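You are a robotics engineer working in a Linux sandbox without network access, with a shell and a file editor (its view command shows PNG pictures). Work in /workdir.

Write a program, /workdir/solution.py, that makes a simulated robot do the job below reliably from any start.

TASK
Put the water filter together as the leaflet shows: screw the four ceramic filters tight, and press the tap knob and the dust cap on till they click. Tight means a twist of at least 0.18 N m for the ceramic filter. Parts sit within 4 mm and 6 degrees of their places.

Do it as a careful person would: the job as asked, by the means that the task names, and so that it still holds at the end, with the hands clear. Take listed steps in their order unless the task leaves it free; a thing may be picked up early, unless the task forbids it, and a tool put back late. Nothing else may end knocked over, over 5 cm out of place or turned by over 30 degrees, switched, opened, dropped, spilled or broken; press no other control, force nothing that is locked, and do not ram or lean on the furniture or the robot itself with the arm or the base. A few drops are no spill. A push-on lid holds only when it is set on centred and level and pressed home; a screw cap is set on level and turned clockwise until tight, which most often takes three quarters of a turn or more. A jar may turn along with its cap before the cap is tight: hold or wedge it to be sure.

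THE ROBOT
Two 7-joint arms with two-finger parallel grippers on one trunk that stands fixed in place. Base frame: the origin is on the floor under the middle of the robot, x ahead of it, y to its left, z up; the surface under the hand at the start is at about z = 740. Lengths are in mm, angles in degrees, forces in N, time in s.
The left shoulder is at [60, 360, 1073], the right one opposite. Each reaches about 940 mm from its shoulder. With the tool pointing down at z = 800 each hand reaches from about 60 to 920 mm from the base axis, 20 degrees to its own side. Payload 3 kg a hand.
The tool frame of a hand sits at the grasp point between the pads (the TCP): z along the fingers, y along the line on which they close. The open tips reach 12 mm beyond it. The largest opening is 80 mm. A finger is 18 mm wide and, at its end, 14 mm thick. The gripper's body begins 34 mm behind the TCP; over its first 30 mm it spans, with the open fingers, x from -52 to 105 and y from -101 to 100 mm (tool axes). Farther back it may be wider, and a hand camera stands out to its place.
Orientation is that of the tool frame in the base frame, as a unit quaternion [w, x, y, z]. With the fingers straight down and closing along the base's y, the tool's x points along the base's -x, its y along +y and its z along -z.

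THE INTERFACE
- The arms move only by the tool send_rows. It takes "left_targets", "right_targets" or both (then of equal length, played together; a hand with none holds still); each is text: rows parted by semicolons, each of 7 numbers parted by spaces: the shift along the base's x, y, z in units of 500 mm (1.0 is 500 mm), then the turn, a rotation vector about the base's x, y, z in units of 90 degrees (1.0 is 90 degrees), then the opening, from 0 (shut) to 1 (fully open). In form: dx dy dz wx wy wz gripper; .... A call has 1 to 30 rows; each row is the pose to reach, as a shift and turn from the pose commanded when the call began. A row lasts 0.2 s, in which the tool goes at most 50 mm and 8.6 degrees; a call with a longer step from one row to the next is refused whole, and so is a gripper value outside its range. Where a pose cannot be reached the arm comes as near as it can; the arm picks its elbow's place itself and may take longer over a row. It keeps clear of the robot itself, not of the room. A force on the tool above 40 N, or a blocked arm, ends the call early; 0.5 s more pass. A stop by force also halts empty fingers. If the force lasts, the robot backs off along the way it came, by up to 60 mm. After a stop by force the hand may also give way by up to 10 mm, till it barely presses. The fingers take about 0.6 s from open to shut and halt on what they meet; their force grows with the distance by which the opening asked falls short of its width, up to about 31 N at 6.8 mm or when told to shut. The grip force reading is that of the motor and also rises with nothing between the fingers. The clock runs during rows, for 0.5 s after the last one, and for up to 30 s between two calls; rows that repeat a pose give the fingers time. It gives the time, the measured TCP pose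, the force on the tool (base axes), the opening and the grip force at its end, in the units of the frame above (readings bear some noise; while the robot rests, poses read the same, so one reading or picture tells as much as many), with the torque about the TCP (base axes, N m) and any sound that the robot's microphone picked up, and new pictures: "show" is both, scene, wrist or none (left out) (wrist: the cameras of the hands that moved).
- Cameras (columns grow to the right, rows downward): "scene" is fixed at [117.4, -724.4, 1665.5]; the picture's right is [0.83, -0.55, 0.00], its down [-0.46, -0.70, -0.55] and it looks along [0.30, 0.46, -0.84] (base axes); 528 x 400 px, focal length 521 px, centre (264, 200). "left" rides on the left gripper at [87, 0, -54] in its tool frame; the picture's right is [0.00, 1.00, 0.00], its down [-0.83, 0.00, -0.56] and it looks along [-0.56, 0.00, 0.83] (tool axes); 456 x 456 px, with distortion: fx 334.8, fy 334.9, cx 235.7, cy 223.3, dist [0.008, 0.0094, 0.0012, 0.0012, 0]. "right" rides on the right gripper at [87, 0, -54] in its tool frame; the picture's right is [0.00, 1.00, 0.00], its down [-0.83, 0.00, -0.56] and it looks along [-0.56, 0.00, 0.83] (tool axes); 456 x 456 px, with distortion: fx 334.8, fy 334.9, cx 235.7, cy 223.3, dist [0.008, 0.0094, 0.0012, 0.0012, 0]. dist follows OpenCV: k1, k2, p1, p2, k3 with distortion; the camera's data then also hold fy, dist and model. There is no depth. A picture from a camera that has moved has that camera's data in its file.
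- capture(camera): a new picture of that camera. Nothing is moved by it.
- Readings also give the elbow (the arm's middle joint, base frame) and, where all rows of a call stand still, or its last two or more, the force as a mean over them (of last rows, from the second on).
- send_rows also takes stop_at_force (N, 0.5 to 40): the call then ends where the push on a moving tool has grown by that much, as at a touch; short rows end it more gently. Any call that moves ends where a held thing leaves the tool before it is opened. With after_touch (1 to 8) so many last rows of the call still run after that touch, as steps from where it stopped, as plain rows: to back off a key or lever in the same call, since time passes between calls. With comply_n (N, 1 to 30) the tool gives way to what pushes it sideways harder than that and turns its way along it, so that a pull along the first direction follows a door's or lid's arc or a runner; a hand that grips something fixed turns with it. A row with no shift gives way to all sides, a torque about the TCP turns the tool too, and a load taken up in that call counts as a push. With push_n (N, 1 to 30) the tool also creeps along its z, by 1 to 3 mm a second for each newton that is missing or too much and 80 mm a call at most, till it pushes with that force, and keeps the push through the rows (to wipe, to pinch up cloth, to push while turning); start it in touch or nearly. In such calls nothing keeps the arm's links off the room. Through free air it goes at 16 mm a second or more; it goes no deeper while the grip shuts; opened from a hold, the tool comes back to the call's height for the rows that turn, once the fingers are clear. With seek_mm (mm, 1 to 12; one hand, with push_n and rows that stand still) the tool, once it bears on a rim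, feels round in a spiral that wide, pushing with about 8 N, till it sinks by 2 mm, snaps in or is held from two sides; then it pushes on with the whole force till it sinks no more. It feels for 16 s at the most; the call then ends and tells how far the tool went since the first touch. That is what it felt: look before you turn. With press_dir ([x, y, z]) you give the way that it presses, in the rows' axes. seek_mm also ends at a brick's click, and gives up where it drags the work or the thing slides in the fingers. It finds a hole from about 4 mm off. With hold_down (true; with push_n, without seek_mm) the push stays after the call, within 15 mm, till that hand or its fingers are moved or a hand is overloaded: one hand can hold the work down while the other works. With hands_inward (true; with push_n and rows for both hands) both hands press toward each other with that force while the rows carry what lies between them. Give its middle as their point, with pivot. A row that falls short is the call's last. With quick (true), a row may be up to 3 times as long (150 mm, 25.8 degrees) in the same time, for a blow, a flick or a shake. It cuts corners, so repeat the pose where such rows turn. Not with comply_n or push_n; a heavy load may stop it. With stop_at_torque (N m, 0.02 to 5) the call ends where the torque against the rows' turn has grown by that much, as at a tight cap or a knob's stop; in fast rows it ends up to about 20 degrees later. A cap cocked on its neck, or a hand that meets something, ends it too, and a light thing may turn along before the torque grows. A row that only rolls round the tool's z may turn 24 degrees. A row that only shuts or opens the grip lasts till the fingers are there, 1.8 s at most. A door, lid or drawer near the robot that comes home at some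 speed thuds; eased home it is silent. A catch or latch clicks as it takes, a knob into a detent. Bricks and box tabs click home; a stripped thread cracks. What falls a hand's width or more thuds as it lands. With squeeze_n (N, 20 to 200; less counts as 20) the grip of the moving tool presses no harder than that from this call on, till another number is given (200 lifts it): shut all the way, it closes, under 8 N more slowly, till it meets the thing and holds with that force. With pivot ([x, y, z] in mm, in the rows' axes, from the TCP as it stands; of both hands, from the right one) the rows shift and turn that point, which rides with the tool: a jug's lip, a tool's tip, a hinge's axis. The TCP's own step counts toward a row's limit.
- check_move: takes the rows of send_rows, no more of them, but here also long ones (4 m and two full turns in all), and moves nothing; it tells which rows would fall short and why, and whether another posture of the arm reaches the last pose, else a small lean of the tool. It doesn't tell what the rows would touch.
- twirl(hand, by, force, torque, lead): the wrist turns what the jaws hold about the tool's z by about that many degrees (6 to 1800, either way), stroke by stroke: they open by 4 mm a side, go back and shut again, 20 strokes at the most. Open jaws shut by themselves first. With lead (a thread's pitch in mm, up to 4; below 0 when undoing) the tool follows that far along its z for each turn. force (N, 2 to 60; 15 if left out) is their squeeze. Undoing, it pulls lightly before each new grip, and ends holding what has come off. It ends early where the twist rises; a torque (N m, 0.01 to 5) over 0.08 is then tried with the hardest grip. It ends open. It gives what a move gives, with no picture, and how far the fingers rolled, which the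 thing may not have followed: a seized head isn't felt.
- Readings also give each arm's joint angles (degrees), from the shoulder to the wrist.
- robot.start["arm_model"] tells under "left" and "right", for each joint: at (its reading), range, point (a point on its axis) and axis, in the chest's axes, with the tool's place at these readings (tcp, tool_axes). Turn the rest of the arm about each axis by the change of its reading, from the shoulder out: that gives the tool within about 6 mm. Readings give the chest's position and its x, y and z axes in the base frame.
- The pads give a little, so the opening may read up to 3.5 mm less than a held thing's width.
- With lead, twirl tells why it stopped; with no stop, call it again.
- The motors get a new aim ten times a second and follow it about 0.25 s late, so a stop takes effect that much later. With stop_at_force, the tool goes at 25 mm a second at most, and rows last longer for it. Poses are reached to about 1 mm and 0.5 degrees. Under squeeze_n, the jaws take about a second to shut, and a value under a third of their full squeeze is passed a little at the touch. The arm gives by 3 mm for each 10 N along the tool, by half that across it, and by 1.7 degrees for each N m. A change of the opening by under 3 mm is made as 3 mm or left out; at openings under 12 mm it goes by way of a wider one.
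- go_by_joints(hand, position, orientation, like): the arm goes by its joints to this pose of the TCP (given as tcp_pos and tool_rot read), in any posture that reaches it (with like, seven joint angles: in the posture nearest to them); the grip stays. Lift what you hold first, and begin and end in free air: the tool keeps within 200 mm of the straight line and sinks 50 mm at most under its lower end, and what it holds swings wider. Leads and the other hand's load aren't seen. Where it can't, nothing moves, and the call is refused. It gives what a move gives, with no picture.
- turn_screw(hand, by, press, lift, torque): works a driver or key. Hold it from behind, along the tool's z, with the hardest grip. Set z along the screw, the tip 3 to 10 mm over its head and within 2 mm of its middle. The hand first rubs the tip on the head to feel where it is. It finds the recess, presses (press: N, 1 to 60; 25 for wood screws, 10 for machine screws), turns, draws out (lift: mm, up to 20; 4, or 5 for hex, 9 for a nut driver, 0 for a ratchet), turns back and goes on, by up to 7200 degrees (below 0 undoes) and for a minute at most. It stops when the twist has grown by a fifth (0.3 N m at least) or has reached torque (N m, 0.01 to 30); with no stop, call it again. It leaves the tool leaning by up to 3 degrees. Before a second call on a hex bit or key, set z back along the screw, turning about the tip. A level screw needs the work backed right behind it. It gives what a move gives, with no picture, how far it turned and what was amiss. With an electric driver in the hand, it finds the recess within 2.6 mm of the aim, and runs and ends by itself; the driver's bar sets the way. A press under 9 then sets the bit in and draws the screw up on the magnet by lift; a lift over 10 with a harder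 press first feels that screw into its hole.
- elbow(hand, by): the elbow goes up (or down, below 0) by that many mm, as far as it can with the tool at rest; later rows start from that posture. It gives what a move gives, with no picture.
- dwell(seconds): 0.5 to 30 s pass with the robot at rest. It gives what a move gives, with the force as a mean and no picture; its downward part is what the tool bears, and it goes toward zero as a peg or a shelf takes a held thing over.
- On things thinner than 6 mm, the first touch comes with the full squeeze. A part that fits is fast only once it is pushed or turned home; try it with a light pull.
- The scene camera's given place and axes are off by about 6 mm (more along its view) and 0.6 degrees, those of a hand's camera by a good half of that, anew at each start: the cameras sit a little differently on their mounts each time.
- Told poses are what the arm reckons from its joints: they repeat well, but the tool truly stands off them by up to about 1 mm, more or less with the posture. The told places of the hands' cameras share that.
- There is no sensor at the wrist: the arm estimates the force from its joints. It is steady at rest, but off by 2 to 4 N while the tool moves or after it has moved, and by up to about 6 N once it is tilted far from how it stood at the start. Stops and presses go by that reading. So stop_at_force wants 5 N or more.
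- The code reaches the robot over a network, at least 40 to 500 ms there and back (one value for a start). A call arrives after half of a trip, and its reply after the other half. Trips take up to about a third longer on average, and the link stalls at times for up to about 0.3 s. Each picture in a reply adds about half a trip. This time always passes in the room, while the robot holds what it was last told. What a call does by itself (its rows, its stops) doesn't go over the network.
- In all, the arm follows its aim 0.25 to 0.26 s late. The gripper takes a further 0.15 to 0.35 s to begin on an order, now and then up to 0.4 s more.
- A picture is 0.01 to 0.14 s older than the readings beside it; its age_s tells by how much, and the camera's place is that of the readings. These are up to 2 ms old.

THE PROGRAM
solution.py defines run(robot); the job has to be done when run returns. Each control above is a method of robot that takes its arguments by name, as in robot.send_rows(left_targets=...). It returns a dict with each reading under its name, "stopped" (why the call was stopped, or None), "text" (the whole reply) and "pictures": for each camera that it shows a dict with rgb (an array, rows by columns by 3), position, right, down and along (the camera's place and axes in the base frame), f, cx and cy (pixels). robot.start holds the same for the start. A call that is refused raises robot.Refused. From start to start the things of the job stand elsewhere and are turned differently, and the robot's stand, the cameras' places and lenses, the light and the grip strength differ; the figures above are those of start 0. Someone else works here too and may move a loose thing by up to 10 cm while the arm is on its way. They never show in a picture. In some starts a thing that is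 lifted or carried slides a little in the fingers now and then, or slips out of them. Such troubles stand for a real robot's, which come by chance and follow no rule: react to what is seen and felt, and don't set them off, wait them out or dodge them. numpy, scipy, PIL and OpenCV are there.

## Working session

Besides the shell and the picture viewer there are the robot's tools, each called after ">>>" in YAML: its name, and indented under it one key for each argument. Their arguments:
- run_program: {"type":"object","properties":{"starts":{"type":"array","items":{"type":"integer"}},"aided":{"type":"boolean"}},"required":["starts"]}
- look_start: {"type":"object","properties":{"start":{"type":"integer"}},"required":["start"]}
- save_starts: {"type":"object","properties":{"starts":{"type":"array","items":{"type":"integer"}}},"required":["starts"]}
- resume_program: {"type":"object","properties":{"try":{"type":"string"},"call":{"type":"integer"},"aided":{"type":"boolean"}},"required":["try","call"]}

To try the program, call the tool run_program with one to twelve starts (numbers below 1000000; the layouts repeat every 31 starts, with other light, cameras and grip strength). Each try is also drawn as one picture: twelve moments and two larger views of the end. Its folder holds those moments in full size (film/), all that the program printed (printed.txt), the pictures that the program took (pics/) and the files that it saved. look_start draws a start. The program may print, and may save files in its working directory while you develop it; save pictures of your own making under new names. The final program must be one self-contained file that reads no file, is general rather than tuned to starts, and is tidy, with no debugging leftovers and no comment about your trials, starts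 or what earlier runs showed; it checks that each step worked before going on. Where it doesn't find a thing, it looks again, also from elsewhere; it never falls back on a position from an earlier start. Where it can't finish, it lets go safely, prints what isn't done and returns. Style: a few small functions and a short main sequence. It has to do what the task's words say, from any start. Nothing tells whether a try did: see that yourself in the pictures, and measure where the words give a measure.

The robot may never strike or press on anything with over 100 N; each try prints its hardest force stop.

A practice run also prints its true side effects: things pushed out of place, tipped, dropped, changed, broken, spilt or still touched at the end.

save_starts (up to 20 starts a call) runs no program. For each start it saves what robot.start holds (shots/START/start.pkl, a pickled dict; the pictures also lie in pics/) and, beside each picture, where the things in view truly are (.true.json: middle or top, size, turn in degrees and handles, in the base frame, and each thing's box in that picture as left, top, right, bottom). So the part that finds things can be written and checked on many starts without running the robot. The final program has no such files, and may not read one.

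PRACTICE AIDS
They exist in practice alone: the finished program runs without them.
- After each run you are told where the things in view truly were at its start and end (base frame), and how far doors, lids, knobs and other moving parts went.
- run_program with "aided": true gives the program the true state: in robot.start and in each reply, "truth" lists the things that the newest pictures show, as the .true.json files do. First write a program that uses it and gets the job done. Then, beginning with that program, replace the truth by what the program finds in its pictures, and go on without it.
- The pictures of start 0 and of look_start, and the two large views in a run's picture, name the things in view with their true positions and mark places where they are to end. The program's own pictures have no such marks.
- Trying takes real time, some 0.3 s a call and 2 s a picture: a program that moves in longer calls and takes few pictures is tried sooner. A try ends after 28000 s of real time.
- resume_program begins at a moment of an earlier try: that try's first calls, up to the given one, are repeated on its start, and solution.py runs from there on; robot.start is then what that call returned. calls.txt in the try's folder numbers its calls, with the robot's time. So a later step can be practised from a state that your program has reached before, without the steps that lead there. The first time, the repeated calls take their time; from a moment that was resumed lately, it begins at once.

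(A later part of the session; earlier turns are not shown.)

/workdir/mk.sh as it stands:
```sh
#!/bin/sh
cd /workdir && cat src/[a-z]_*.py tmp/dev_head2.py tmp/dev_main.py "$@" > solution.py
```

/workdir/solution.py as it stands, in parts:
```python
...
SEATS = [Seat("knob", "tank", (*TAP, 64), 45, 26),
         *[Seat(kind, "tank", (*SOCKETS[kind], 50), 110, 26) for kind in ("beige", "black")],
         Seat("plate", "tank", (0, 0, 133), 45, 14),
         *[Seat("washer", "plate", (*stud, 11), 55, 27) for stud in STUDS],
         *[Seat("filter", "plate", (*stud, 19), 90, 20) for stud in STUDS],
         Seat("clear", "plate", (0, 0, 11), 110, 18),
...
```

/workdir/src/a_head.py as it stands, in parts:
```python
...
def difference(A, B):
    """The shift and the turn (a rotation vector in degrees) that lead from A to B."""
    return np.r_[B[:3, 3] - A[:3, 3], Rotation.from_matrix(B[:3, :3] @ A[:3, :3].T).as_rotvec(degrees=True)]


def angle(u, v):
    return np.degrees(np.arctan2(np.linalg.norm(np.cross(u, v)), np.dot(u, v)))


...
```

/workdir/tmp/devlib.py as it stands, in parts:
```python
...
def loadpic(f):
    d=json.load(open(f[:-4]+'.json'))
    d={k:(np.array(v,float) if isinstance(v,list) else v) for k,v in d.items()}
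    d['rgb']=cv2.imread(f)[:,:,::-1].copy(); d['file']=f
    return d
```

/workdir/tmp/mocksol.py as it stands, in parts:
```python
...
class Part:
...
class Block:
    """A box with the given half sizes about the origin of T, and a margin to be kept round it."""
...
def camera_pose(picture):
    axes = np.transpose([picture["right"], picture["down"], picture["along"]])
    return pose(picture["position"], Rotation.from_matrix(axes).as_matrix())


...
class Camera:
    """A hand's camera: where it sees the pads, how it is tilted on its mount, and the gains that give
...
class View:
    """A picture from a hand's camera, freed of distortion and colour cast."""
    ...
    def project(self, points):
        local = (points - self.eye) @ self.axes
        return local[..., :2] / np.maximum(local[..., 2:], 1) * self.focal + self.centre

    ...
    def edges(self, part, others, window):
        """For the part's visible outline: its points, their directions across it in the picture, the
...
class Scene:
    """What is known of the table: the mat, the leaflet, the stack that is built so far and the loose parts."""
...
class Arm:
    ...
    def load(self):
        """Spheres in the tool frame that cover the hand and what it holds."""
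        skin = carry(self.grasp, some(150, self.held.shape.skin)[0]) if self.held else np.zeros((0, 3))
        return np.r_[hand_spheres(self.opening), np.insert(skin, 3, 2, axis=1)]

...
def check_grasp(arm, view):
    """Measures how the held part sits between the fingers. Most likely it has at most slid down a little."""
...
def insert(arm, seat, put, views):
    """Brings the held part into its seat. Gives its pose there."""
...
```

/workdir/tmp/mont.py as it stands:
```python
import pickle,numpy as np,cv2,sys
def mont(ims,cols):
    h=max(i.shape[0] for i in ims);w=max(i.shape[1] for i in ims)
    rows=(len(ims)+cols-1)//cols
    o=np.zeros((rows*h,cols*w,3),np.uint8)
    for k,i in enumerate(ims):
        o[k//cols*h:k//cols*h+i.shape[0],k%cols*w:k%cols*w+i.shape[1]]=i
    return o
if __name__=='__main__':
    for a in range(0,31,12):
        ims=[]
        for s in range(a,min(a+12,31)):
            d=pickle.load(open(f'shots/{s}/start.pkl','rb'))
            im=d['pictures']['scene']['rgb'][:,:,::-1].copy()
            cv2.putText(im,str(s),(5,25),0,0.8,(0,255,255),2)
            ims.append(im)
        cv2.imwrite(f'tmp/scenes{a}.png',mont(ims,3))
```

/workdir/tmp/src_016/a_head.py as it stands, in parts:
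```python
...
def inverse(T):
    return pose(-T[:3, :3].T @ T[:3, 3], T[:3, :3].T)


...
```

```bash
cd /workdir; cat > tmp/knob_only.py <<'EOF'

SEATS[:] = SEATS[:1]
def centre(arms): pass
EOF
./mk.sh tmp/knob_only.py; python -m py_compile solution.py; cat src/c_vision.py | sed -n 1,260p
```

```text
# ---------------------------------------------------------------- seeing

# In the frame of a hand's camera as it should sit: the TCP, and the point midway between the two pads.
TCP, PADS = np.array([0, 42.2, 92.7]), np.array([0, 39.1, 92.2])
PAD_SPACING = 88


def box_corners(xs, ys, zs):
    return np.array(list(itertools.product(xs, ys, zs)), float)


def camera_pose(picture):
    axes = np.transpose([picture["right"], picture["down"], picture["along"]])
    return pose(picture["position"], Rotation.from_matrix(axes).as_matrix())


def some(count, *arrays):
    """At most so many rows of the arrays, evenly picked."""
    picked = np.unique(np.linspace(0, len(arrays[0]) - 1, min(count, len(arrays[0]))).astype(int))
    return [array[picked] for array in arrays]


def sectors(directions):
    """Which of eight directions in the picture each of these is nearest to."""
    return np.round(np.arctan2(directions[:, 1], directions[:, 0]) * 8 / np.pi).astype(int) % 8


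class Camera:
    """A hand's camera: where it sees the pads, how it is tilted on its mount, and the gains that give
    the bright table its usual colour."""

    def __init__(self, picture):
        pixels = picture["rgb"].reshape(-1, 3).astype(float)
        bright = pixels[pixels.sum(1) >= np.percentile(pixels.sum(1), 75)]
        self.pads, self.tilt, self.gains = PADS, np.zeros(3), np.float32([167, 165, 152] / np.median(bright, axis=0))

    def find_pads(self, views):
        """Finds the black pads of the wide open fingers, which all the views show in the same place."""
        brightness = np.percentile([view.image.mean(2) for view in views], 75, axis=0)
        slopes = (np.dstack(np.indices(brightness.shape)[::-1]) - views[0].centre) / views[0].focal
        found = []
        for x, y, z in PADS + np.outer([-0.5, 0.5], PAD_SPACING * X):
            near = np.linalg.norm(slopes - (x / z, y / z), axis=2) < 0.22
            labels = ndimage.label(near & (brightness < 1.8 * np.percentile(brightness[near], 12)))[0]
            found.append(slopes[ndimage.binary_fill_holes(labels == np.bincount(labels[labels > 0]).argmax())].mean(0))
        self.pads = np.r_[np.mean(found, axis=0), 1] * PAD_SPACING / np.linalg.norm(found[1] - found[0])


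class View:
    """A picture from a hand's camera, freed of distortion and colour cast."""

    def __init__(self, picture, camera, tool, opening):
        self.camera, self.told, self.covers = camera, camera_pose(picture), []  # covers: what only this view has in it
        self.focal = np.array([picture["f"], picture.get("fy", picture["f"])])
        self.centre = np.array([picture["cx"], picture["cy"]])
        lens = np.array([[self.focal[0], 0, self.centre[0]], [0, self.focal[1], self.centre[1]], [0, 0, 1]])
        self.size = picture["rgb"].shape[1::-1]
        maps = cv2.initUndistortRectifyMap(lens, np.array(picture.get("dist", [0] * 5), float), None, lens, self.size, cv2.CV_32F)
        sharp = cv2.remap(picture["rgb"] * camera.gains, *maps, cv2.INTER_CUBIC, borderMode=cv2.BORDER_REPLICATE)
        self.image = cv2.GaussianBlur(np.maximum(sharp, 0), (0, 0), 0.6)
        self.free = np.zeros(self.size[::-1], np.uint8)
        self.free[4:-4, 4:-4] = 1
        for side in (-1, 1):
            tip = box_corners((-11, 11), side * (opening / 2 + np.array([-1.5, 16])), (-11, 14))
            root = box_corners((-12, 12), side * (opening / 2 + np.array([5, 29])), (-40, -22))
            corners = self.project(carry(tool, np.r_[tip, root]))
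            cv2.fillConvexPoly(self.free, cv2.convexHull(corners.round().astype(np.int32)), 0)

    @property
    def axes(self):
        return self.told[:3, :3] @ turn(self.camera.tilt, 1)

    @property
    def eye(self):
        return carry(self.told, PADS) - self.axes @ self.camera.pads

    def evened(self):
        """The same view with most of its light and shade taken out."""
        view = copy.copy(self)
        view.image = self.image * (110 / (self.image.mean(2, keepdims=True) + 10)) ** 0.7
        vars(view).pop("nearby_edges", None)
        return view

    @cached_property
    def colours(self):
        """For each colour, how well each pixel matches it."""
        smooth = cv2.GaussianBlur(self.image, (0, 0), 1.2)
        red, green, blue = np.moveaxis(np.log(smooth + 8), 2, 0)
        values = np.dstack([red - green, blue - green, smooth.mean(2)])
        return np.float16([1 / (1 + (((values - c[:3]) / c[3:]) ** 2).sum(2) ** 4) for c in np.float32(list(COLOURS.values()))])

    @cached_property
    def nearby_edges(self):
        """For each of eight directions, whether an edge across it lies near each pixel."""
        smooth = cv2.GaussianBlur(self.image, (0, 0), 0.9)
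        down, right = np.gradient(smooth, axis=(0, 1))
        slopes = np.array([np.linalg.norm(np.cos(a) * right + np.sin(a) * down, axis=2) for a in np.arange(8) * np.pi / 8])
        strength = np.clip(slopes / (smooth.mean(2) + 40) / 0.05 - 0.3, 0, 1) * (slopes / (slopes.max(0) + 1e-6)) ** 6
        near = np.array([cv2.blur(cv2.dilate(np.float32(layer), np.ones((3, 3))), (3, 3)) for layer in strength])
        return np.float16(np.maximum(near - 0.5 * np.roll(near, 4, 0), 0))

    def hints(self, shape, points):
        """Whether a telling colour of the shape and an edge are seen within its radius of each point."""
        reach = shape.radius * self.focal[0] / np.linalg.norm(points - self.eye, axis=1) + 3
        marks = self.colours[shape.telling].max(0) > 0.6, self.nearby_edges.max(0) > 0.5
        return np.all([cv2.distanceTransform(np.uint8(~mark), cv2.DIST_L2, 3)[self.cells(points)] < reach for mark in marks], axis=0)

    def project(self, points):
        local = (points - self.eye) @ self.axes
        return local[..., :2] / np.maximum(local[..., 2:], 1) * self.focal + self.centre

    def rays(self, pixels):
        return unit(np.c_[(pixels - self.centre) / self.focal, np.ones(len(pixels))]) @ self.axes.T

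    def cells(self, points):
        """The rows and columns at which the points are seen."""
        column, row = np.moveaxis(np.clip(self.project(points) + 0.5, 0, np.subtract(self.size, 1)).astype(int), -1, 0)
        return row, column

    def sees(self, points, things):
        """Whether each point is in the picture, near enough to be measured and hidden by none of the things."""
        seen = (self.free[self.cells(points)] > 0) & (np.linalg.norm(points - self.eye, axis=1) < 650)
        for thing in [*things, *self.covers]:
            seen[seen] = ~thing.hides(points[seen], self.eye)
        return seen

    def outline(self, part, step):
        """The part's outline, as far as it does not hide it itself: points, the directions across it
        in the picture, and weights."""
        eye = carry(inverse(part.T), self.eye)
        points, tangents, normals, weights = part.shape.outline(eye, step)
        seen = ~part.shape.hides(points + 0.15 * normals, eye)
        points, ahead = carry(part.T, (points + 0.02 * normals)[seen]), carry(part.T, (points + 0.02 * normals + 0.1 * tangents)[seen])
        return points, unit(self.project(ahead) - self.project(points))[:, ::-1] * [1, -1], weights[seen]

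    def skin(self, part, count):
        """Points of the part's surface that face the camera, and their colours' numbers."""
        shape, eye = part.shape, carry(inverse(part.T), self.eye)
        facing = ((unit(eye - shape.skin) * shape.normals).sum(1) > 0.4) & (shape.colours >= 0)
        points, colours = some(3 * count, (shape.skin + 0.3 * shape.normals)[facing], shape.colours[facing])
        seen = ~shape.hides(points, eye)
        return some(count, carry(part.T, points[seen]), colours[seen])

    def edges(self, part, others, window):
        """For the part's visible outline: its points, their directions across it in the picture, the
        offsets to the nearest clear edge along these, the points' weights and those edges' strength."""
        step = np.clip(np.linalg.norm(part.middle - self.eye) / 100, 1.2, 4) * (1.5 if part.shape.radius > 50 else 1)
        points, across, weights = self.outline(part, step)
        seen = self.sees(points + unit(self.eye - points), others)
        points, across, weights = points[seen], across[seen], weights[seen]
        if not len(points):
            return points, across, *np.zeros((3, 0))
        pixels, along = self.project(points), across[:, ::-1] * [1, -1]
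        offsets = np.arange(-window - 1, window + 1.1, 0.5)
        lines = [np.float32(pixels[:, None] + side * along[:, None] + offsets[:, None] * across[:, None]) for side in (-1.3, 0, 1.3)]
        profile = sum(cv2.remap(self.image, line, None, cv2.INTER_CUBIC) for line in lines) / 3
        slope = np.linalg.norm(profile[:, 2:] - profile[:, :-2], axis=2)
        left, middle, right = slope[:, :-2], slope[:, 1:-1], slope[:, 2:]
        contrast = middle / (profile[:, 2:-2].mean(2) + 40)
        strength = np.clip(contrast / 0.08 - 0.25, 0, 1) * (middle >= np.maximum(left, right))
        merit = (strength + np.minimum(contrast, 0.4) * (strength > 0)) * np.exp(-(offsets[2:-2] / window) ** 2)
        best = np.arange(len(points)), merit.argmax(1)
        fraction = 0.25 * (left[best] - right[best]) / np.minimum(left[best] - 2 * middle[best] + right[best], -1e-6)
        return points, across, offsets[2:-2][best[1]] + np.clip(fraction, -0.5, 0.5), weights, strength[best]


def fit(part, frame, slack, views, others, windows, guess=np.zeros(6), calibrate=False):
    """Moves the part, first by the guess, then till its outline lies on the pictures' edges. slack tells how far it
    is expected to shift along and turn about the frame's axes. With calibrate, the camera's tilt is fitted too.
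    The part may look a little stouter or slimmer than its shape."""
    start, camera = inverse(frame) @ part.T, views[0].camera
    slack, state = np.r_[slack, 0.4, 0.4, 0.4, 0.01], np.r_[guess, camera.tilt * calibrate, 0]
    part.T = frame @ moved(pose(), state[:3], state[3:6]) @ start
    for window in windows:
        rows, offsets, weights = [], [], []
        for view in views:
            points, across, offset, weight, strength = view.edges(part, others, window)
            local, pull = (points - view.eye) @ view.axes, across * view.focal
            pull = np.c_[pull, -(pull * local[:, :2]).sum(1) / local[:, 2]] / local[:, 2:]
            lever, in_frame = carry(inverse(frame), points) - state[:3], pull @ view.axes.T @ frame[:3, :3]
            stouter = (carry(inverse(part.T), points) * (pull @ view.axes.T @ part.T[:3, :3]))[:, :2].sum(1)
            rows.append(np.c_[in_frame, np.radians(np.c_[np.cross(lever, in_frame), np.cross(pull, local - camera.pads) * calibrate]), stouter])
            offsets.append(offset)
            weights.append(weight * strength)
        J, offset, weight = np.concatenate(rows), np.concatenate(offsets), np.concatenate(weights)
        change = np.zeros(10)
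        for width in (1, 0.6, 0.4, 0.3, 0.3):
            trust = 0.6 * weight / max(1, window / 3) ** 2 / (1 + ((J @ change - offset) / (width * window)) ** 2) ** 2
            change = np.linalg.solve(J.T * trust @ J + np.diag(slack ** -2.0), J.T @ (trust * offset) - state / slack ** 2)
        state[:9] += change[:9]
        part.T = frame @ moved(pose(), state[:3], state[3:6]) @ start
        if calibrate:
            camera.tilt = state[6:9].copy()


def agreement(part, views, others=()):
    """The share of the part's visible outline that lies on edges."""
    offset, weight, strength = np.concatenate([view.edges(part, others, 1.5)[2:] for view in views], axis=1)
    return (weight * strength * np.exp(-offset ** 2)).sum() / (weight.sum() + 8)


def grade(part, views, others=()):
    """The agreement, less if the part lacks its colours. Close views don't count for these, as the hand shades them."""
    matches = []
    for view in views:
        if np.linalg.norm(view.eye - part.middle) > 230:
            points, colours = view.skin(part, 60)
            matches.append(view.colours[colours, *view.cells(points)][view.sees(points, others)])
    colour = np.concatenate([*matches, np.zeros(3)]).mean() if matches else 1
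    return agreement(part, views, others) * min(1, colour / 0.7)


def refine(part, views, others, frame, likely, slack, wide, tries=8, margin=0.06):
    """Fits the part near its likely pose, and more widely round its present one in case that fits better by
    the margin. Gives the grade."""
    start, results, chance = part.T, [], np.random.default_rng(0)
    for attempt in range(2 + tries):
        part.T, room = (likely, slack) if attempt < 2 else (start, wide)
        guess = chance.normal(size=6) * room * (0.7 if attempt > 3 else 0)
        fit(part, frame, room, views, others, ((3, 2, 1.5, 1.5), (8, 5, 3, 2, 1.5))[attempt % 2], guess)
        results.append((grade(part, views, others) - margin * (attempt > 1), part.T))
        best, part.T = max(results, key=lambda result: result[0])
        if attempt and (best > 0.8 - margin or best < 0.08 and attempt > 2):
            break
    return best


def track(part, views, others, pivot, shift, yaw):
    """Finds an upright part again that may have slid by up to shift and turned about the pivot by up to yaw.
    Gives the agreement."""
    shifts, yaws = box_corners(*[np.arange(-shift, shift + 1, 1.5)] * 2, (0, -1.5, 1.5)), np.arange(-yaw, yaw + 1, 2 if shift else 1)
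    turns, matches = [moved(pivot, 0, degrees * Z) @ inverse(pivot) for degrees in yaws], np.zeros((len(yaws), len(shifts)))
    for view in views:
        points, across, weights = view.outline(part, 4)
        seen = view.sees(points + unit(view.eye - points), others)
        points, directions, weights = some(250, points[seen], sectors(across[seen]), weights[seen])
        for change, match in zip(turns, matches):
            cells = view.cells(carry(change, points) + shifts[:, None])
            match += (view.nearby_edges[directions, *cells] * weights * view.free[cells]).sum(1)
    start, changes, results = part.T, [np.eye(4)], []
    for _ in range(4):
        i, j = np.unravel_index(matches.argmax(), matches.shape)
        changes.append(pose(shifts[j]) @ turns[i])
        matches[np.ix_(np.abs(yaws - yaws[i]) < 2 + 9 * shift, np.linalg.norm((shifts - shifts[j])[:, :2], axis=1) < 2)] = 0
    for change in changes:
        part.T = change @ start
        fit(part, change @ pivot, [0.2 + shift / 6] * 2 + [1.5, 0.01, 0.01, 0.01 + yaw / 6], views, others, (5, 3, 2, 1.5))
        results.append((agreement(part, views, others), part.T))
    best, part.T = max(results, key=lambda result: result[0] + 0.02 * (result is results[0]))
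    return best


def rough_grades(part, shifts, views, seen):
    """A quick grade for the part moved by each of the shifts; seen tells for each view which of them it shows."""
    edge, outline, match, skin = np.zeros((4, len(shifts)))
    for view, shown in zip(views, seen):
        shown = shown & (edge * match >= 0.13 * outline * skin - 8)
        if not shown.any():
            continue
```

>>> run_program:
  starts: [318]
  aided: true

```text
start 318: the program ran to its end; ended at 200 s after 88 calls; force stops 0; side effects: none; picture: runs/048_start318/film.png
truly, at the start (base frame, mm): steel filter tank middle [481.0, 0.0, 819.0], turned 177.0 degrees; black cartridge middle [383.0, -174.0, 789.0], turned -157.0 degrees; beige cartridge middle [263.0, -4.0, 789.0], turned -130.0 degrees; blue filter plate middle [518.0, 210.0, 769.0], turned -90.0 degrees; red rubber washer middle [613.0, 86.0, 752.0], turned 90.0 degrees; red rubber washer middle [254.0, -315.0, 753.0], turned -113.0 degrees; red rubber washer middle [345.0, -252.0, 753.0], turned -4.0 degrees; red rubber washer middle [486.0, -289.0, 753.0], turned 12.0 degrees; clear upper tank middle [548.0, 415.0, 798.0], turned -114.0 degrees; blue filter lid middle [342.0, 310.0, 762.0], turned -90.0 degrees; white filler cup middle [374.0, 187.0, 762.0], turned 176.0 degrees; red tap knob middle [264.0, -94.0, 762.0], turned -21.0 degrees; ceramic filter middle [381.0, -317.0, 767.0], turned -81.0 degrees; ceramic filter middle [417.0, -443.0, 767.0], turned 5.0 degrees; ceramic filter middle [426.0, -234.0, 768.0], turned 177.0 degrees; ceramic filter middle [304.0, -376.0, 768.0], turned 97.0 degrees
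truly, at the end (base frame, mm): steel filter tank middle [481.0, 0.0, 819.0], turned 177.0 degrees; black cartridge middle [384.0, -174.0, 789.0], turned -157.0 degrees; beige cartridge middle [263.0, -4.0, 789.0], turned -130.0 degrees; blue filter plate middle [518.0, 210.0, 769.0], turned -90.0 degrees; red rubber washer middle [255.0, -315.0, 753.0], turned -113.0 degrees; red rubber washer middle [346.0, -252.0, 753.0], turned -4.0 degrees; red rubber washer middle [487.0, -289.0, 753.0], turned 12.0 degrees; clear upper tank middle [548.0, 415.0, 798.0], turned -114.0 degrees; blue filter lid middle [342.0, 310.0, 762.0], turned -90.0 degrees; white filler cup middle [374.0, 187.0, 762.0], turned 176.0 degrees; yellow felt plug middle [338.0, 521.0, 757.0], turned -77.0 degrees; red tap knob middle [485.0, 81.0, 831.0], turned 54.0 degrees; ceramic filter middle [382.0, -317.0, 768.0], turned -81.0 degrees; ceramic filter middle [418.0, -443.0, 767.0], turned 5.0 degrees; ceramic filter middle [427.0, -234.0, 768.0], turned 177.0 degrees; ceramic filter middle [305.0, -377.0, 768.0], turned 97.0 degrees
The water filter is put together.
```

```bash
cd /workdir; cat runs/048_start318/log.txt; sed -n 60,100p runs/044_start318/calls.txt | cut -c1-220
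```

```text
v0v1v2v3v4v5v6v7v8v9v10v11  32 tank [ 86.  86. -94.] [0.48 0.48 0.04]
v12v13v14v15  34 calibration right 0.74 [ 3.87  0.17 -2.85] [ 0.01  0.03 -0.08]
v16v17v18v19  37 calibration left 0.67 [ 1.37 -2.27  2.18] [0.07 0.25 0.19]
  44 base tank 0.73 [-0.5  1.3 -1.1  0.  -0.  -0.3]
  45 turn [ 0.   0.   0.2 -0.   0.   0. ]
  98 [('tank', 480, -16, 818), ('plate', 518, 209, 769), ('lid', 342, 309, 763), ('clear', 549, 415, 798), ('filter', 304, -375, 768), ('filter', 382, -316, 768), ('filter', 417, -442, 764), ('filter', 426, -233, 768), ('black', 383, -173, 789), ('beige', 264, -5, 791), ('cap', 322, -447, 757), ('cup', 374, 186, 763), ('plug', 339, 520, 758), ('knob', 265, -94, 763), ('washer', 613, 87, 752), ('washer', 486, -289, 753), ('washer', 345, -251, 753), ('washer', 255, -314, 753)]
  98 leaflet [[[646.0, -121.0, 741.0], [667.0, -570.0, 741.0]]]
  98 == ('knob', 'tank', (98, 0, 64)) wall 151 call 52
 100 plan knob [265. -94. 763.] 4.15 2.69 left 72.0 [  50.   21.   23.  128.  -39.   46. -184.]
v20v21 102 base tank 0.61 [ 0.8 -1.2  1.3  0.  -0.   0.3]
 102 turn [ 0.   0.   0.1  0.  -0.   0. ]
v22 104 look knob 0.76 0.76 [-0.1 -0.1 -0.9  2.3 -0.9 -1.5]
v23 105 look knob 0.71 0.65 [-0.4 -0.4  0.6  0.  -0.   0.4]
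 105   call 70 send_rows {'stop_at_force': 10} | stopped in row 13 (left hand): the force on the tool changed by as much as was asked; the comma [] [-0.9, -0.6, 2.4] [ 260.3 -105.3  763.2]
 105 gripped 24.8 25.6 [-0.1  0.   1.3]
v24 105 grasp knob 0.32 [-1.5  0.3 -2.5 -0.1  1.3 -0. ] opening 24.8
 105      truth-est [-0.   1.7 -0.6] tilt 88 88
 105 put 2.09 True [485.  80. 813.] [  3.  24.  11. 128.  72.  73.  30.]
v25 108 grasp knob 0.45 [ 0.2 -0.1  0.   0.   0.   0. ] opening 24.8
 108      truth-est [-0.3  0.3 -0.8] tilt 2 0
 110 base tank 0.6 [ 0.1  0.1  0.   0.  -0.   0.1]
 110 turn [ 0.1  0.   0.1  0.  -0.  -0. ]
v26 111 grasp knob 0.4 [-0.4 -0.   0.1  0.   0.   0. ] opening 24.8
 111      truth-est [-0.7 -0.1 -0.8] tilt 2 0
 113 base tank 0.59 [ 0.   0.1  0.1  0.  -0.   0. ]
 113 turn [ 0.1  0.   0.2  0.  -0.   0. ]
 113   call 86 send_rows {'stop_at_force': 10} | stopped in row 14 (left hand): the force on the tool changed by as much as was asked; the comma ['heard: snap'] [0.1, 2.2, 0.5] [485.   78.5 844. ]
 113 down [ 0.3 -0.1  1.5 -0.4 -0.1 -0.1] 0.5
 113 end 88
60 119.7 s send_rows
61 121.7 s go_by_joints
62 124.0 s go_by_joints
63 126.0 s go_by_joints
64 128.2 s go_by_joints
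65 130.4 s go_by_joints
66 131.3 s go_by_joints
67 131.5 s capture
68 135.6 s send_rows
69 135.7 s capture
70 139.8 s send_rows
71 141.5 s send_rows
72 143.1 s send_rows
73 143.3 s capture
74 146.7 s go_by_joints
75 149.0 s go_by_joints
76 151.2 s go_by_joints
77 153.4 s go_by_joints
78 155.6 s go_by_joints
79 156.7 s go_by_joints
80 156.9 s capture
81 160.6 s send_rows
82 160.8 s capture
83 164.8 s send_rows
84 165.6 s send_rows
85 168.7 s send_rows
86 171.3 s send_rows
87 172.2 s send_rows
88 173.0 s send_rows
89 174.6 s send_rows
90 177.1 s send_rows
91 177.2 s capture
92 178.3 s send_rows
93 178.5 s capture
94 180.6 s send_rows
95 184.2 s send_rows
96 185.7 s send_rows
97 189.5 s send_rows
98 190.3 s send_rows
99 194.2 s send_rows
100 195.0 s send_rows
```

```bash
cd /workdir; ls runs/044_start318/pics | sed -n 18,34p; cat tmp/devlib.py | head -60; cat tmp/probe.py; cat runs/044_start318/pics/$(ls runs/044_start318/pics | grep json | sed -n 27p) | head -60
```

```text
016_left.png
019_left.json
019_left.png
022_right.json
022_right.png
025_right.json
025_right.png
027_right.json
027_right.png
029_right.json
029_right.png
032_right.json
032_right.png
035_right.json
035_right.png
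038_right.json
038_right.png
import json,glob,os,sys,pickle
import numpy as np, cv2
sys.path.insert(0,'/workdir/tmp')
from mont import mont
def loadpic(f):
    d=json.load(open(f[:-4]+'.json'))
    d={k:(np.array(v,float) if isinstance(v,list) else v) for k,v in d.items()}
    d['rgb']=cv2.imread(f)[:,:,::-1].copy(); d['file']=f
    return d
def run(robot):
    s = robot.start
    print(s["left_tcp_pos"], s["left_tool_rot"], s["left_opening"], s["left_contact_force"], s["stopped"], [l for l in s["text"].split("\n") if "heard" in l])
    r = robot.capture(camera="left")
    print([(t["name"], t["centre"], t["tilt"], t["yaw"]) for t in r["truth"] if "knob" in t["name"] or "steel" in t["name"]])
    raise KeyError("probe only")
{"position": [212.1, -202.5, 812.9], "right": [-0.9126, 0.3529, -0.2066], "down": [0.0701, 0.6329, 0.7711], "along": [0.4029, 0.6891, -0.6024], "f": 334.8, "cx": 235.7, "cy": 223.3, "fy": 334.9, "dist": [0.008, 0.0094, 0.0012, 0.0012, 0], "model": "radial", "age_s": 0.045}
```

```bash
cd /workdir; export OMP_NUM_THREADS=1 OPENBLAS_NUM_THREADS=1; ls runs/044_start318/pics | grep png | sed -n 19,32p; cat > tmp/k1.py <<'EOF'
import sys; sys.path.insert(0,'/workdir/tmp')
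import pickle, numpy as np, cv2, glob
from devlib import loadpic
src=''.join(open(f).read() for f in sorted(glob.glob('/workdir/src/[a-z]_*.py')))
def log(*a): print(*a)
exec(src)
np.set_printoptions(suppress=True,linewidth=170,precision=2)
ims=[]
for v,c in ((22,67),(23,69),(24,73),(25,80),(26,82)):
    d=pickle.load(open(f'/workdir/runs/048_start318/v{v:03d}.pkl','rb'))
    p=loadpic(f'/workdir/runs/044_start318/pics/{c:03d}_left.png')
    print(v,d['pic']['position'],p['position'], d['pic']['along'],p['along'])
    ims.append(np.vstack([d['pic']['rgb'],p['rgb']]))
cv2.imwrite('/workdir/tmp/a.png',cv2.resize(np.hstack(ims)[:,:,::-1],None,fx=0.8,fy=0.8))
EOF
python tmp/k1.py
```

```text
046_right.png
052_left.png
056_left.png
060_left.png
063_left.png
069_left.png
072_left.png
082_left.png
084_left.png
089_left.png
097_left.png
100_left.png
111_left.png
113_left.pngTraceback (most recent call last):
  File "/workdir/tmp/k1.py", line 11, in <module>
    p=loadpic(f'/workdir/runs/044_start318/pics/{c:03d}_left.png')
  File "/workdir/tmp/devlib.py", line 6, in loadpic
    d=json.load(open(f[:-4]+'.json'))
                ~~~~^^^^^^^^^^^^^^^^
FileNotFoundError: [Errno 2] No such file or directory: '/workdir/runs/044_start318/pics/067_left.json'
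```

View /workdir/tmp/a.png

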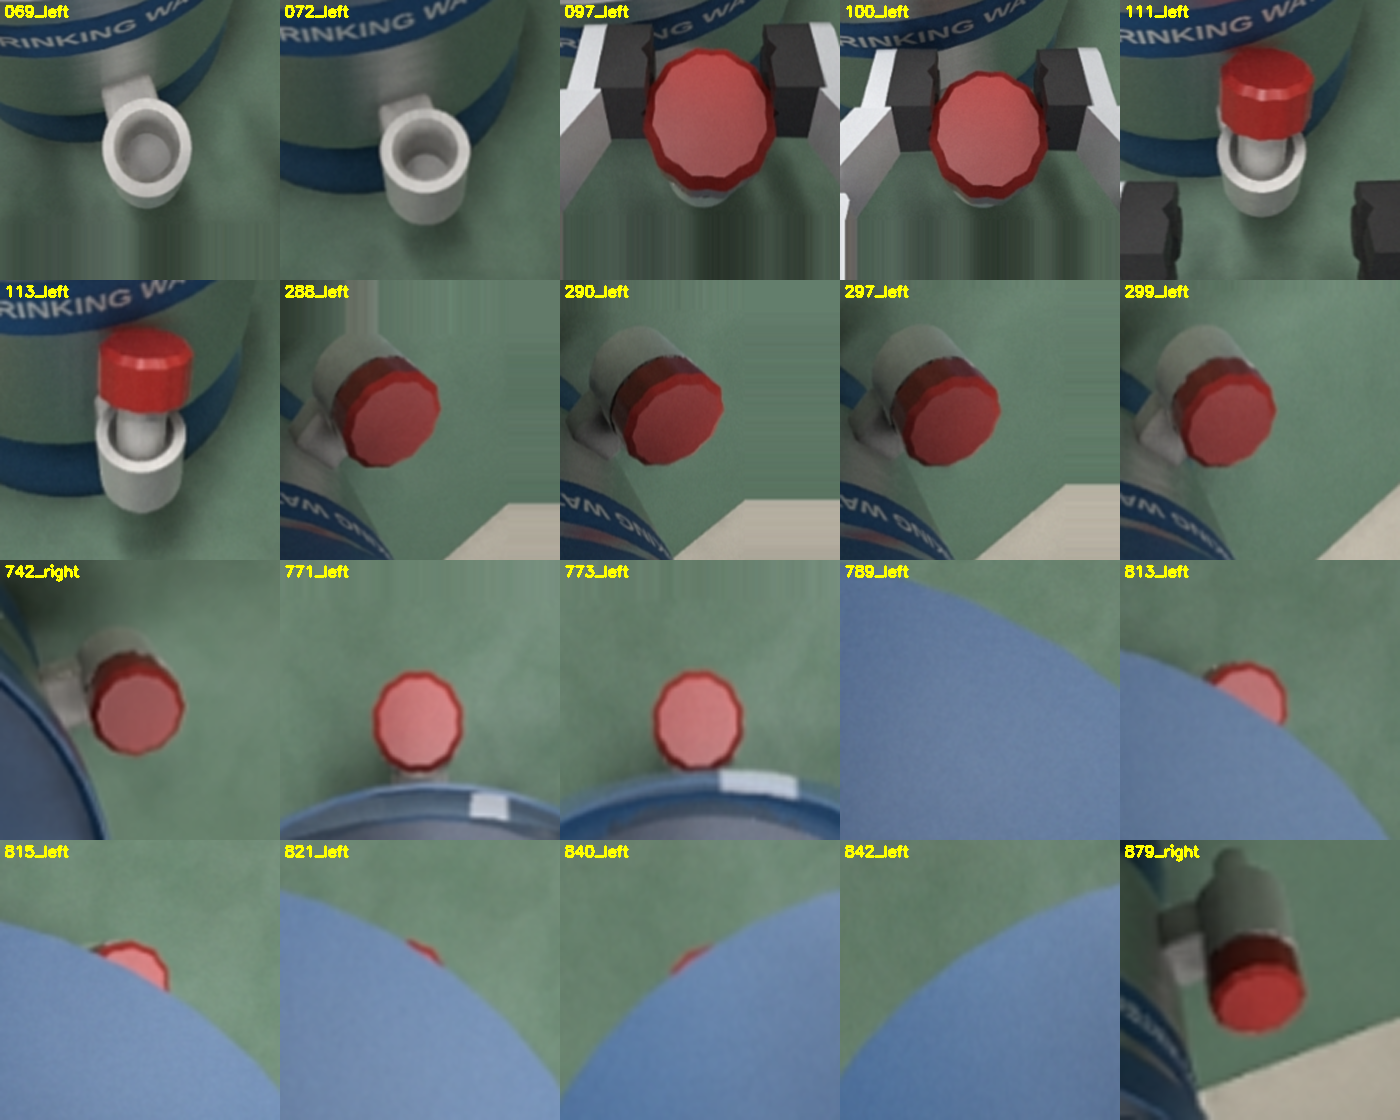

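```bash
cd /workdir; export OMP_NUM_THREADS=1 OPENBLAS_NUM_THREADS=1; sed -i 's/((22,67),(23,69),(24,73),(25,80),(26,82))/((22,82),(23,84),(24,89),(25,97),(26,100))/' tmp/k1.py; python tmp/k1.py
```

```text
22 [ 199.8 -213.2  876.5] [ 199.  -213.1  876.2] [ 0.37  0.68 -0.63] [ 0.38  0.68 -0.63]
23 [ 211.7 -201.9  812.3] [ 212.1 -202.5  812.9] [ 0.4  0.7 -0.6] [ 0.4   0.69 -0.6 ]
24 [ 220.4 -196.   832. ] [ 221.  -195.5  829.2] [ 0.4   0.69 -0.6 ] [ 0.4  0.7 -0.6]
25 [492.9  97.8 985.4] [493.4 102.5 983.9] [-0.21 -0.55 -0.81] [-0.22 -0.58 -0.79]
26 [491.8  99.1 967.6] [494.5 102.2 967.1] [-0.21 -0.56 -0.8 ] [-0.22 -0.57 -0.79]
```

View /workdir/tmp/a.png

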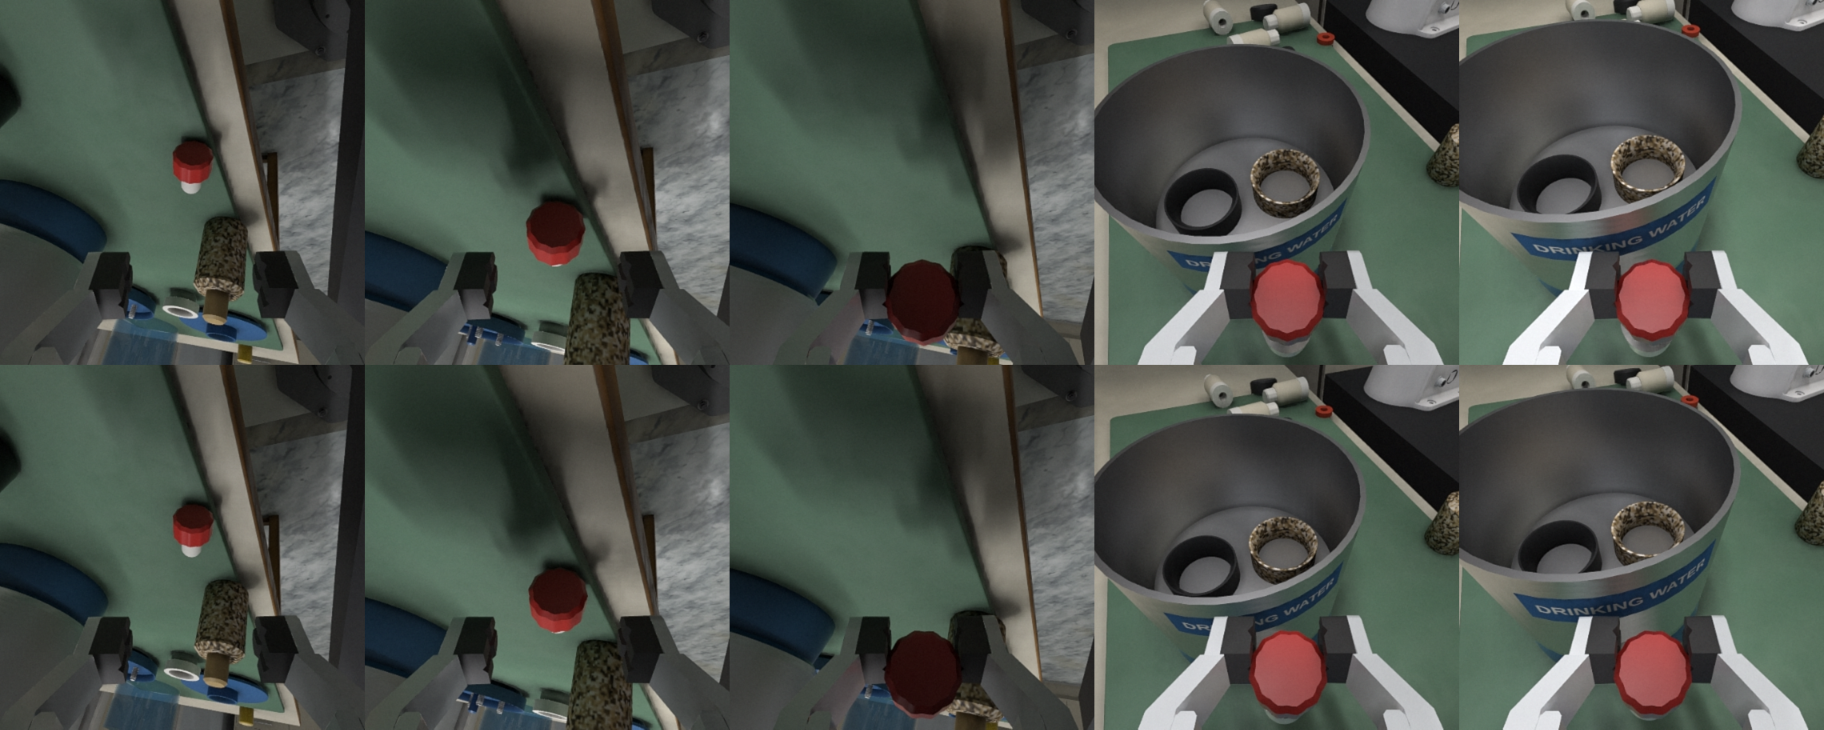

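```bash
cd /workdir; export OMP_NUM_THREADS=1 OPENBLAS_NUM_THREADS=1; cat > tmp/k2.py <<'EOF'
import sys; sys.path.insert(0,'/workdir/tmp')
import pickle, numpy as np, cv2, glob, types
from devlib import loadpic
src=''.join(open(f).read() for f in sorted(glob.glob('/workdir/src/[a-z]_*.py')))
def log(*a): print('   ',*a)
exec(src)
np.set_printoptions(suppress=True,linewidth=170,precision=2)
D={v:pickle.load(open(f'/workdir/runs/048_start318/v{v:03d}.pkl','rb')) for v in range(20,27)}
def setup(d):
    s=Scene();sn=d['snap'];s.mat=Block(*sn['mat']);s.fixtures=[Block(*b) for b in sn['leaf']];s.stack=[Part(*p) for p in sn['stack']];s.loose=[Part(*p) for p in sn['loose']]
    cam=Camera(d['pic']);cam.pads,cam.tilt,cam.gains=d['pads'],d['tilt'],d['gains'];return s,cam
for name,pics in (('dev',None),('failed',(89,97,100))):
  for dx in (0,):
    print(name)
    s,cam=setup(D[24]);arm=types.SimpleNamespace(scene=s,opening=24.8,width=25.6,gripping=True)
    arm.grasp=inverse(D[24]['tool'])@D[24]['held'][1];arm.held=Part('knob',D[24]['held'][1]);g0=arm.grasp
    for i,v in enumerate((24,25,26)):
        d=D[v];p=loadpic(f'/workdir/runs/044_start318/pics/{pics[i]:03d}_left.png') if pics else d['pic']
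        arm.tool=camera_pose(p)@inverse(camera_pose(d['pic']))@d['tool'];arm.held.T=arm.tool@arm.grasp
        check_grasp(arm,View(p,cam,arm.tool,24.8))
        print('tool',arm.tool[:3,3],'knob',arm.held.middle,'tilt',angle(arm.held.axis,Z), 'total',difference(g0,arm.grasp))
EOF
python tmp/k2.py; cat src/a_head.py | sed -n 1,120p
```

```text
dev
    grasp knob 0.3166150360282988 [-1.5  0.3 -2.5 -0.1  1.3 -0. ] opening 24.8
tool [ 260.37 -105.27  808.68] knob [264.04 -93.72 810.58] tilt 88.30426936772551 total [-1.47  0.27 -2.53 -0.06  1.35 -0.02]
    grasp knob 0.4477137127264355 [ 0.2 -0.1  0.   0.   0.   0. ] opening 24.8
tool [485.61  78.44 885.67] knob [486.28  80.67 873.82] tilt 0.13718054734987614 total [-1.29  0.18 -2.51 -0.06  1.36 -0.02]
    grasp knob 0.39797054960247435 [-0.4 -0.   0.1  0.   0.   0. ] opening 24.8
tool [484.05  78.93 868.06] knob [484.67  81.06 855.81] tilt 0.3557919129035685 total [-1.65  0.18 -2.37 -0.06  1.36 -0.02]
failed
    grasp knob 0.15725461029897272 [-0.6  0.1 -2.  -0.  -0.  -0. ] opening 24.8
tool [ 260.53 -104.36  806.73] knob [264.28 -93.53 807.58] tilt 90.13410012968488 total [-0.64  0.13 -1.95 -0.   -0.01 -0.01]
    grasp knob 0.3220278313181097 [-1.   0.2  0.2 -0.  -0.  -0. ] opening 24.8
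tool [485.24  80.29 884.83] knob [485.31  81.26 872.35] tilt 0.22875668954254996 total [-1.64  0.31 -1.74 -0.   -0.01 -0.01]
    grasp knob 0.27578170131415586 [-8.   0.7  5.7 -0.2  5.6 -0.6] opening 24.8
tool [485.64  80.38 868.01] knob [484.61  80.34 846.11] tilt 5.812822705764398 total [-9.6   1.02  4.01 -0.19  5.63 -0.56]
"""Assembles the water filter in the order of its leaflet. Lengths are in mm, poses are 4x4 matrices."""
import collections
import contextlib
import copy
import itertools
import re
from functools import cached_property

import cv2
import numpy as np
from numpy.linalg import inv as inverse
from scipy import ndimage
from scipy.spatial.transform import Rotation

TABLE, MAT = 740.0, 749.0
X, Y, Z = np.eye(3)


class Trouble(Exception):
    """A step did not work out."""


class Refusal(Trouble):
    """The robot would not make a move."""


# ---------------------------------------------------------------- poses

def unit(v):
    return v / (np.linalg.norm(v, axis=-1, keepdims=True) + 1e-12)


def turn(axis, degrees):
    return Rotation.from_rotvec(np.multiply(axis, degrees), degrees=True).as_matrix()


def pose(position=(0, 0, 0), rotation=np.eye(3)):
    T = np.eye(4)
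    T[:3, :3], T[:3, 3] = rotation, position
    return T


def carry(T, points):
    return np.asarray(points, float) @ T[:3, :3].T + T[:3, 3]


def moved(T, shift, degrees=(0, 0, 0)):
    """T shifted along the base's axes and turned about its own origin."""
    return pose(T[:3, 3] + shift, turn(degrees, 1) @ T[:3, :3])


def difference(A, B):
    """The shift and the turn (a rotation vector in degrees) that lead from A to B."""
    return np.r_[B[:3, 3] - A[:3, 3], Rotation.from_matrix(B[:3, :3] @ A[:3, :3].T).as_rotvec(degrees=True)]


def angle(u, v):
    return np.degrees(np.arctan2(np.linalg.norm(np.cross(u, v)), np.dot(u, v)))


def aligning(u, v):
    """The shortest rotation that takes direction u to direction v."""
    return turn(unit(np.cross(u, v) + 1e-9 * X), angle(u, v))


def heading(v):
    return np.degrees(np.arctan2(v[1], v[0]))
```

```bash
cd /workdir; export OMP_NUM_THREADS=1 OPENBLAS_NUM_THREADS=1; cat > tmp/k3.py <<'EOF'
exec(open('/workdir/tmp/k2.py').read().split("for name,pics")[0])
tiles=[]
for name,pics in (('dev',None),('failed',(89,97,100))):
    s,cam=setup(D[24]);arm=types.SimpleNamespace(scene=s,opening=24.8,width=25.6,gripping=True)
    arm.grasp=inverse(D[24]['tool'])@D[24]['held'][1];arm.held=Part('knob',D[24]['held'][1]);g0=arm.grasp
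    row=[]
    for i,v in enumerate((24,25,26)):
        d=D[v];p=loadpic(f'/workdir/runs/044_start318/pics/{pics[i]:03d}_left.png') if pics else d['pic']
        arm.tool=camera_pose(p)@inverse(camera_pose(d['pic']))@d['tool'];arm.held.T=arm.tool@arm.grasp
        view=View(p,cam,arm.tool,24.8);check_grasp(arm,view);view.covers=[]
        pts,across,off,w,st=view.edges(arm.held,[],1.5)
        im=cv2.resize(np.uint8((view.image[310:445,170:310]*1.4).clip(0,255)),None,fx=4,fy=4,interpolation=cv2.INTER_CUBIC)
        for q,o,ww,ss in zip(view.project(pts),off,w,st):
            cv2.circle(im,(int((q[0]-170+.5)*4),int((q[1]-310+.5)*4)),2 if ww>.5 else 1,(0,255,0) if ss*np.exp(-o*o)>.4 else (255,255,0),-1)
        row.append(im)
    tiles.append(np.hstack(row))
cv2.imwrite('/workdir/tmp/a.png',np.vstack(tiles)[:,:,::-1])
EOF
python tmp/k3.py >/dev/null; grep -h "grasp knob" runs/0[34]*/log.txt | awk '{for(i=1;i<=NF;i++) if($i=="knob"){print $(i+1)}}' | sort -n | tr '\n' ' '; echo; grep -c "stop_at_force': 3[28]" runs/0[2-4]*/log.txt | grep -v ':0'
```

```text
0.16 0.28 0.32 0.4 0.41 0.42 0.43 0.44 0.45 0.45 0.46 0.46 0.46 0.47 0.48 0.5 0.5 0.51 0.51 0.52 0.52 0.52 0.53 0.53 0.53 0.53 0.53 0.54 0.54 0.55 0.55 0.55 0.55 0.55 0.55 0.55 0.55 0.55 0.55 0.55 0.55 0.56 0.56 0.56 0.57 0.57 0.57 0.57 0.57 0.57 0.57 0.58 0.58 0.58 0.58 0.58 0.58 0.58 0.59 0.59 0.59 0.59 0.59 0.59 0.59 0.59 0.59 0.59 0.59 0.59 0.6 0.6 0.6 0.6 0.6 0.61 0.61 0.61 0.61 0.61 0.61 0.61 0.61 0.62 0.62 0.62 0.62 0.62 0.62 0.62 0.63 0.63 0.63 0.63 0.63 0.64 0.64 0.64 0.64 0.64 0.64 0.64 0.64 0.64 0.64 0.64 0.65 0.65 0.65 0.65 0.65 0.66 0.66 0.66 0.66 0.67 0.67 0.68 0.68 0.68 0.68 0.68 0.69 0.71 0.71 0.71 0.74 0.81 
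```

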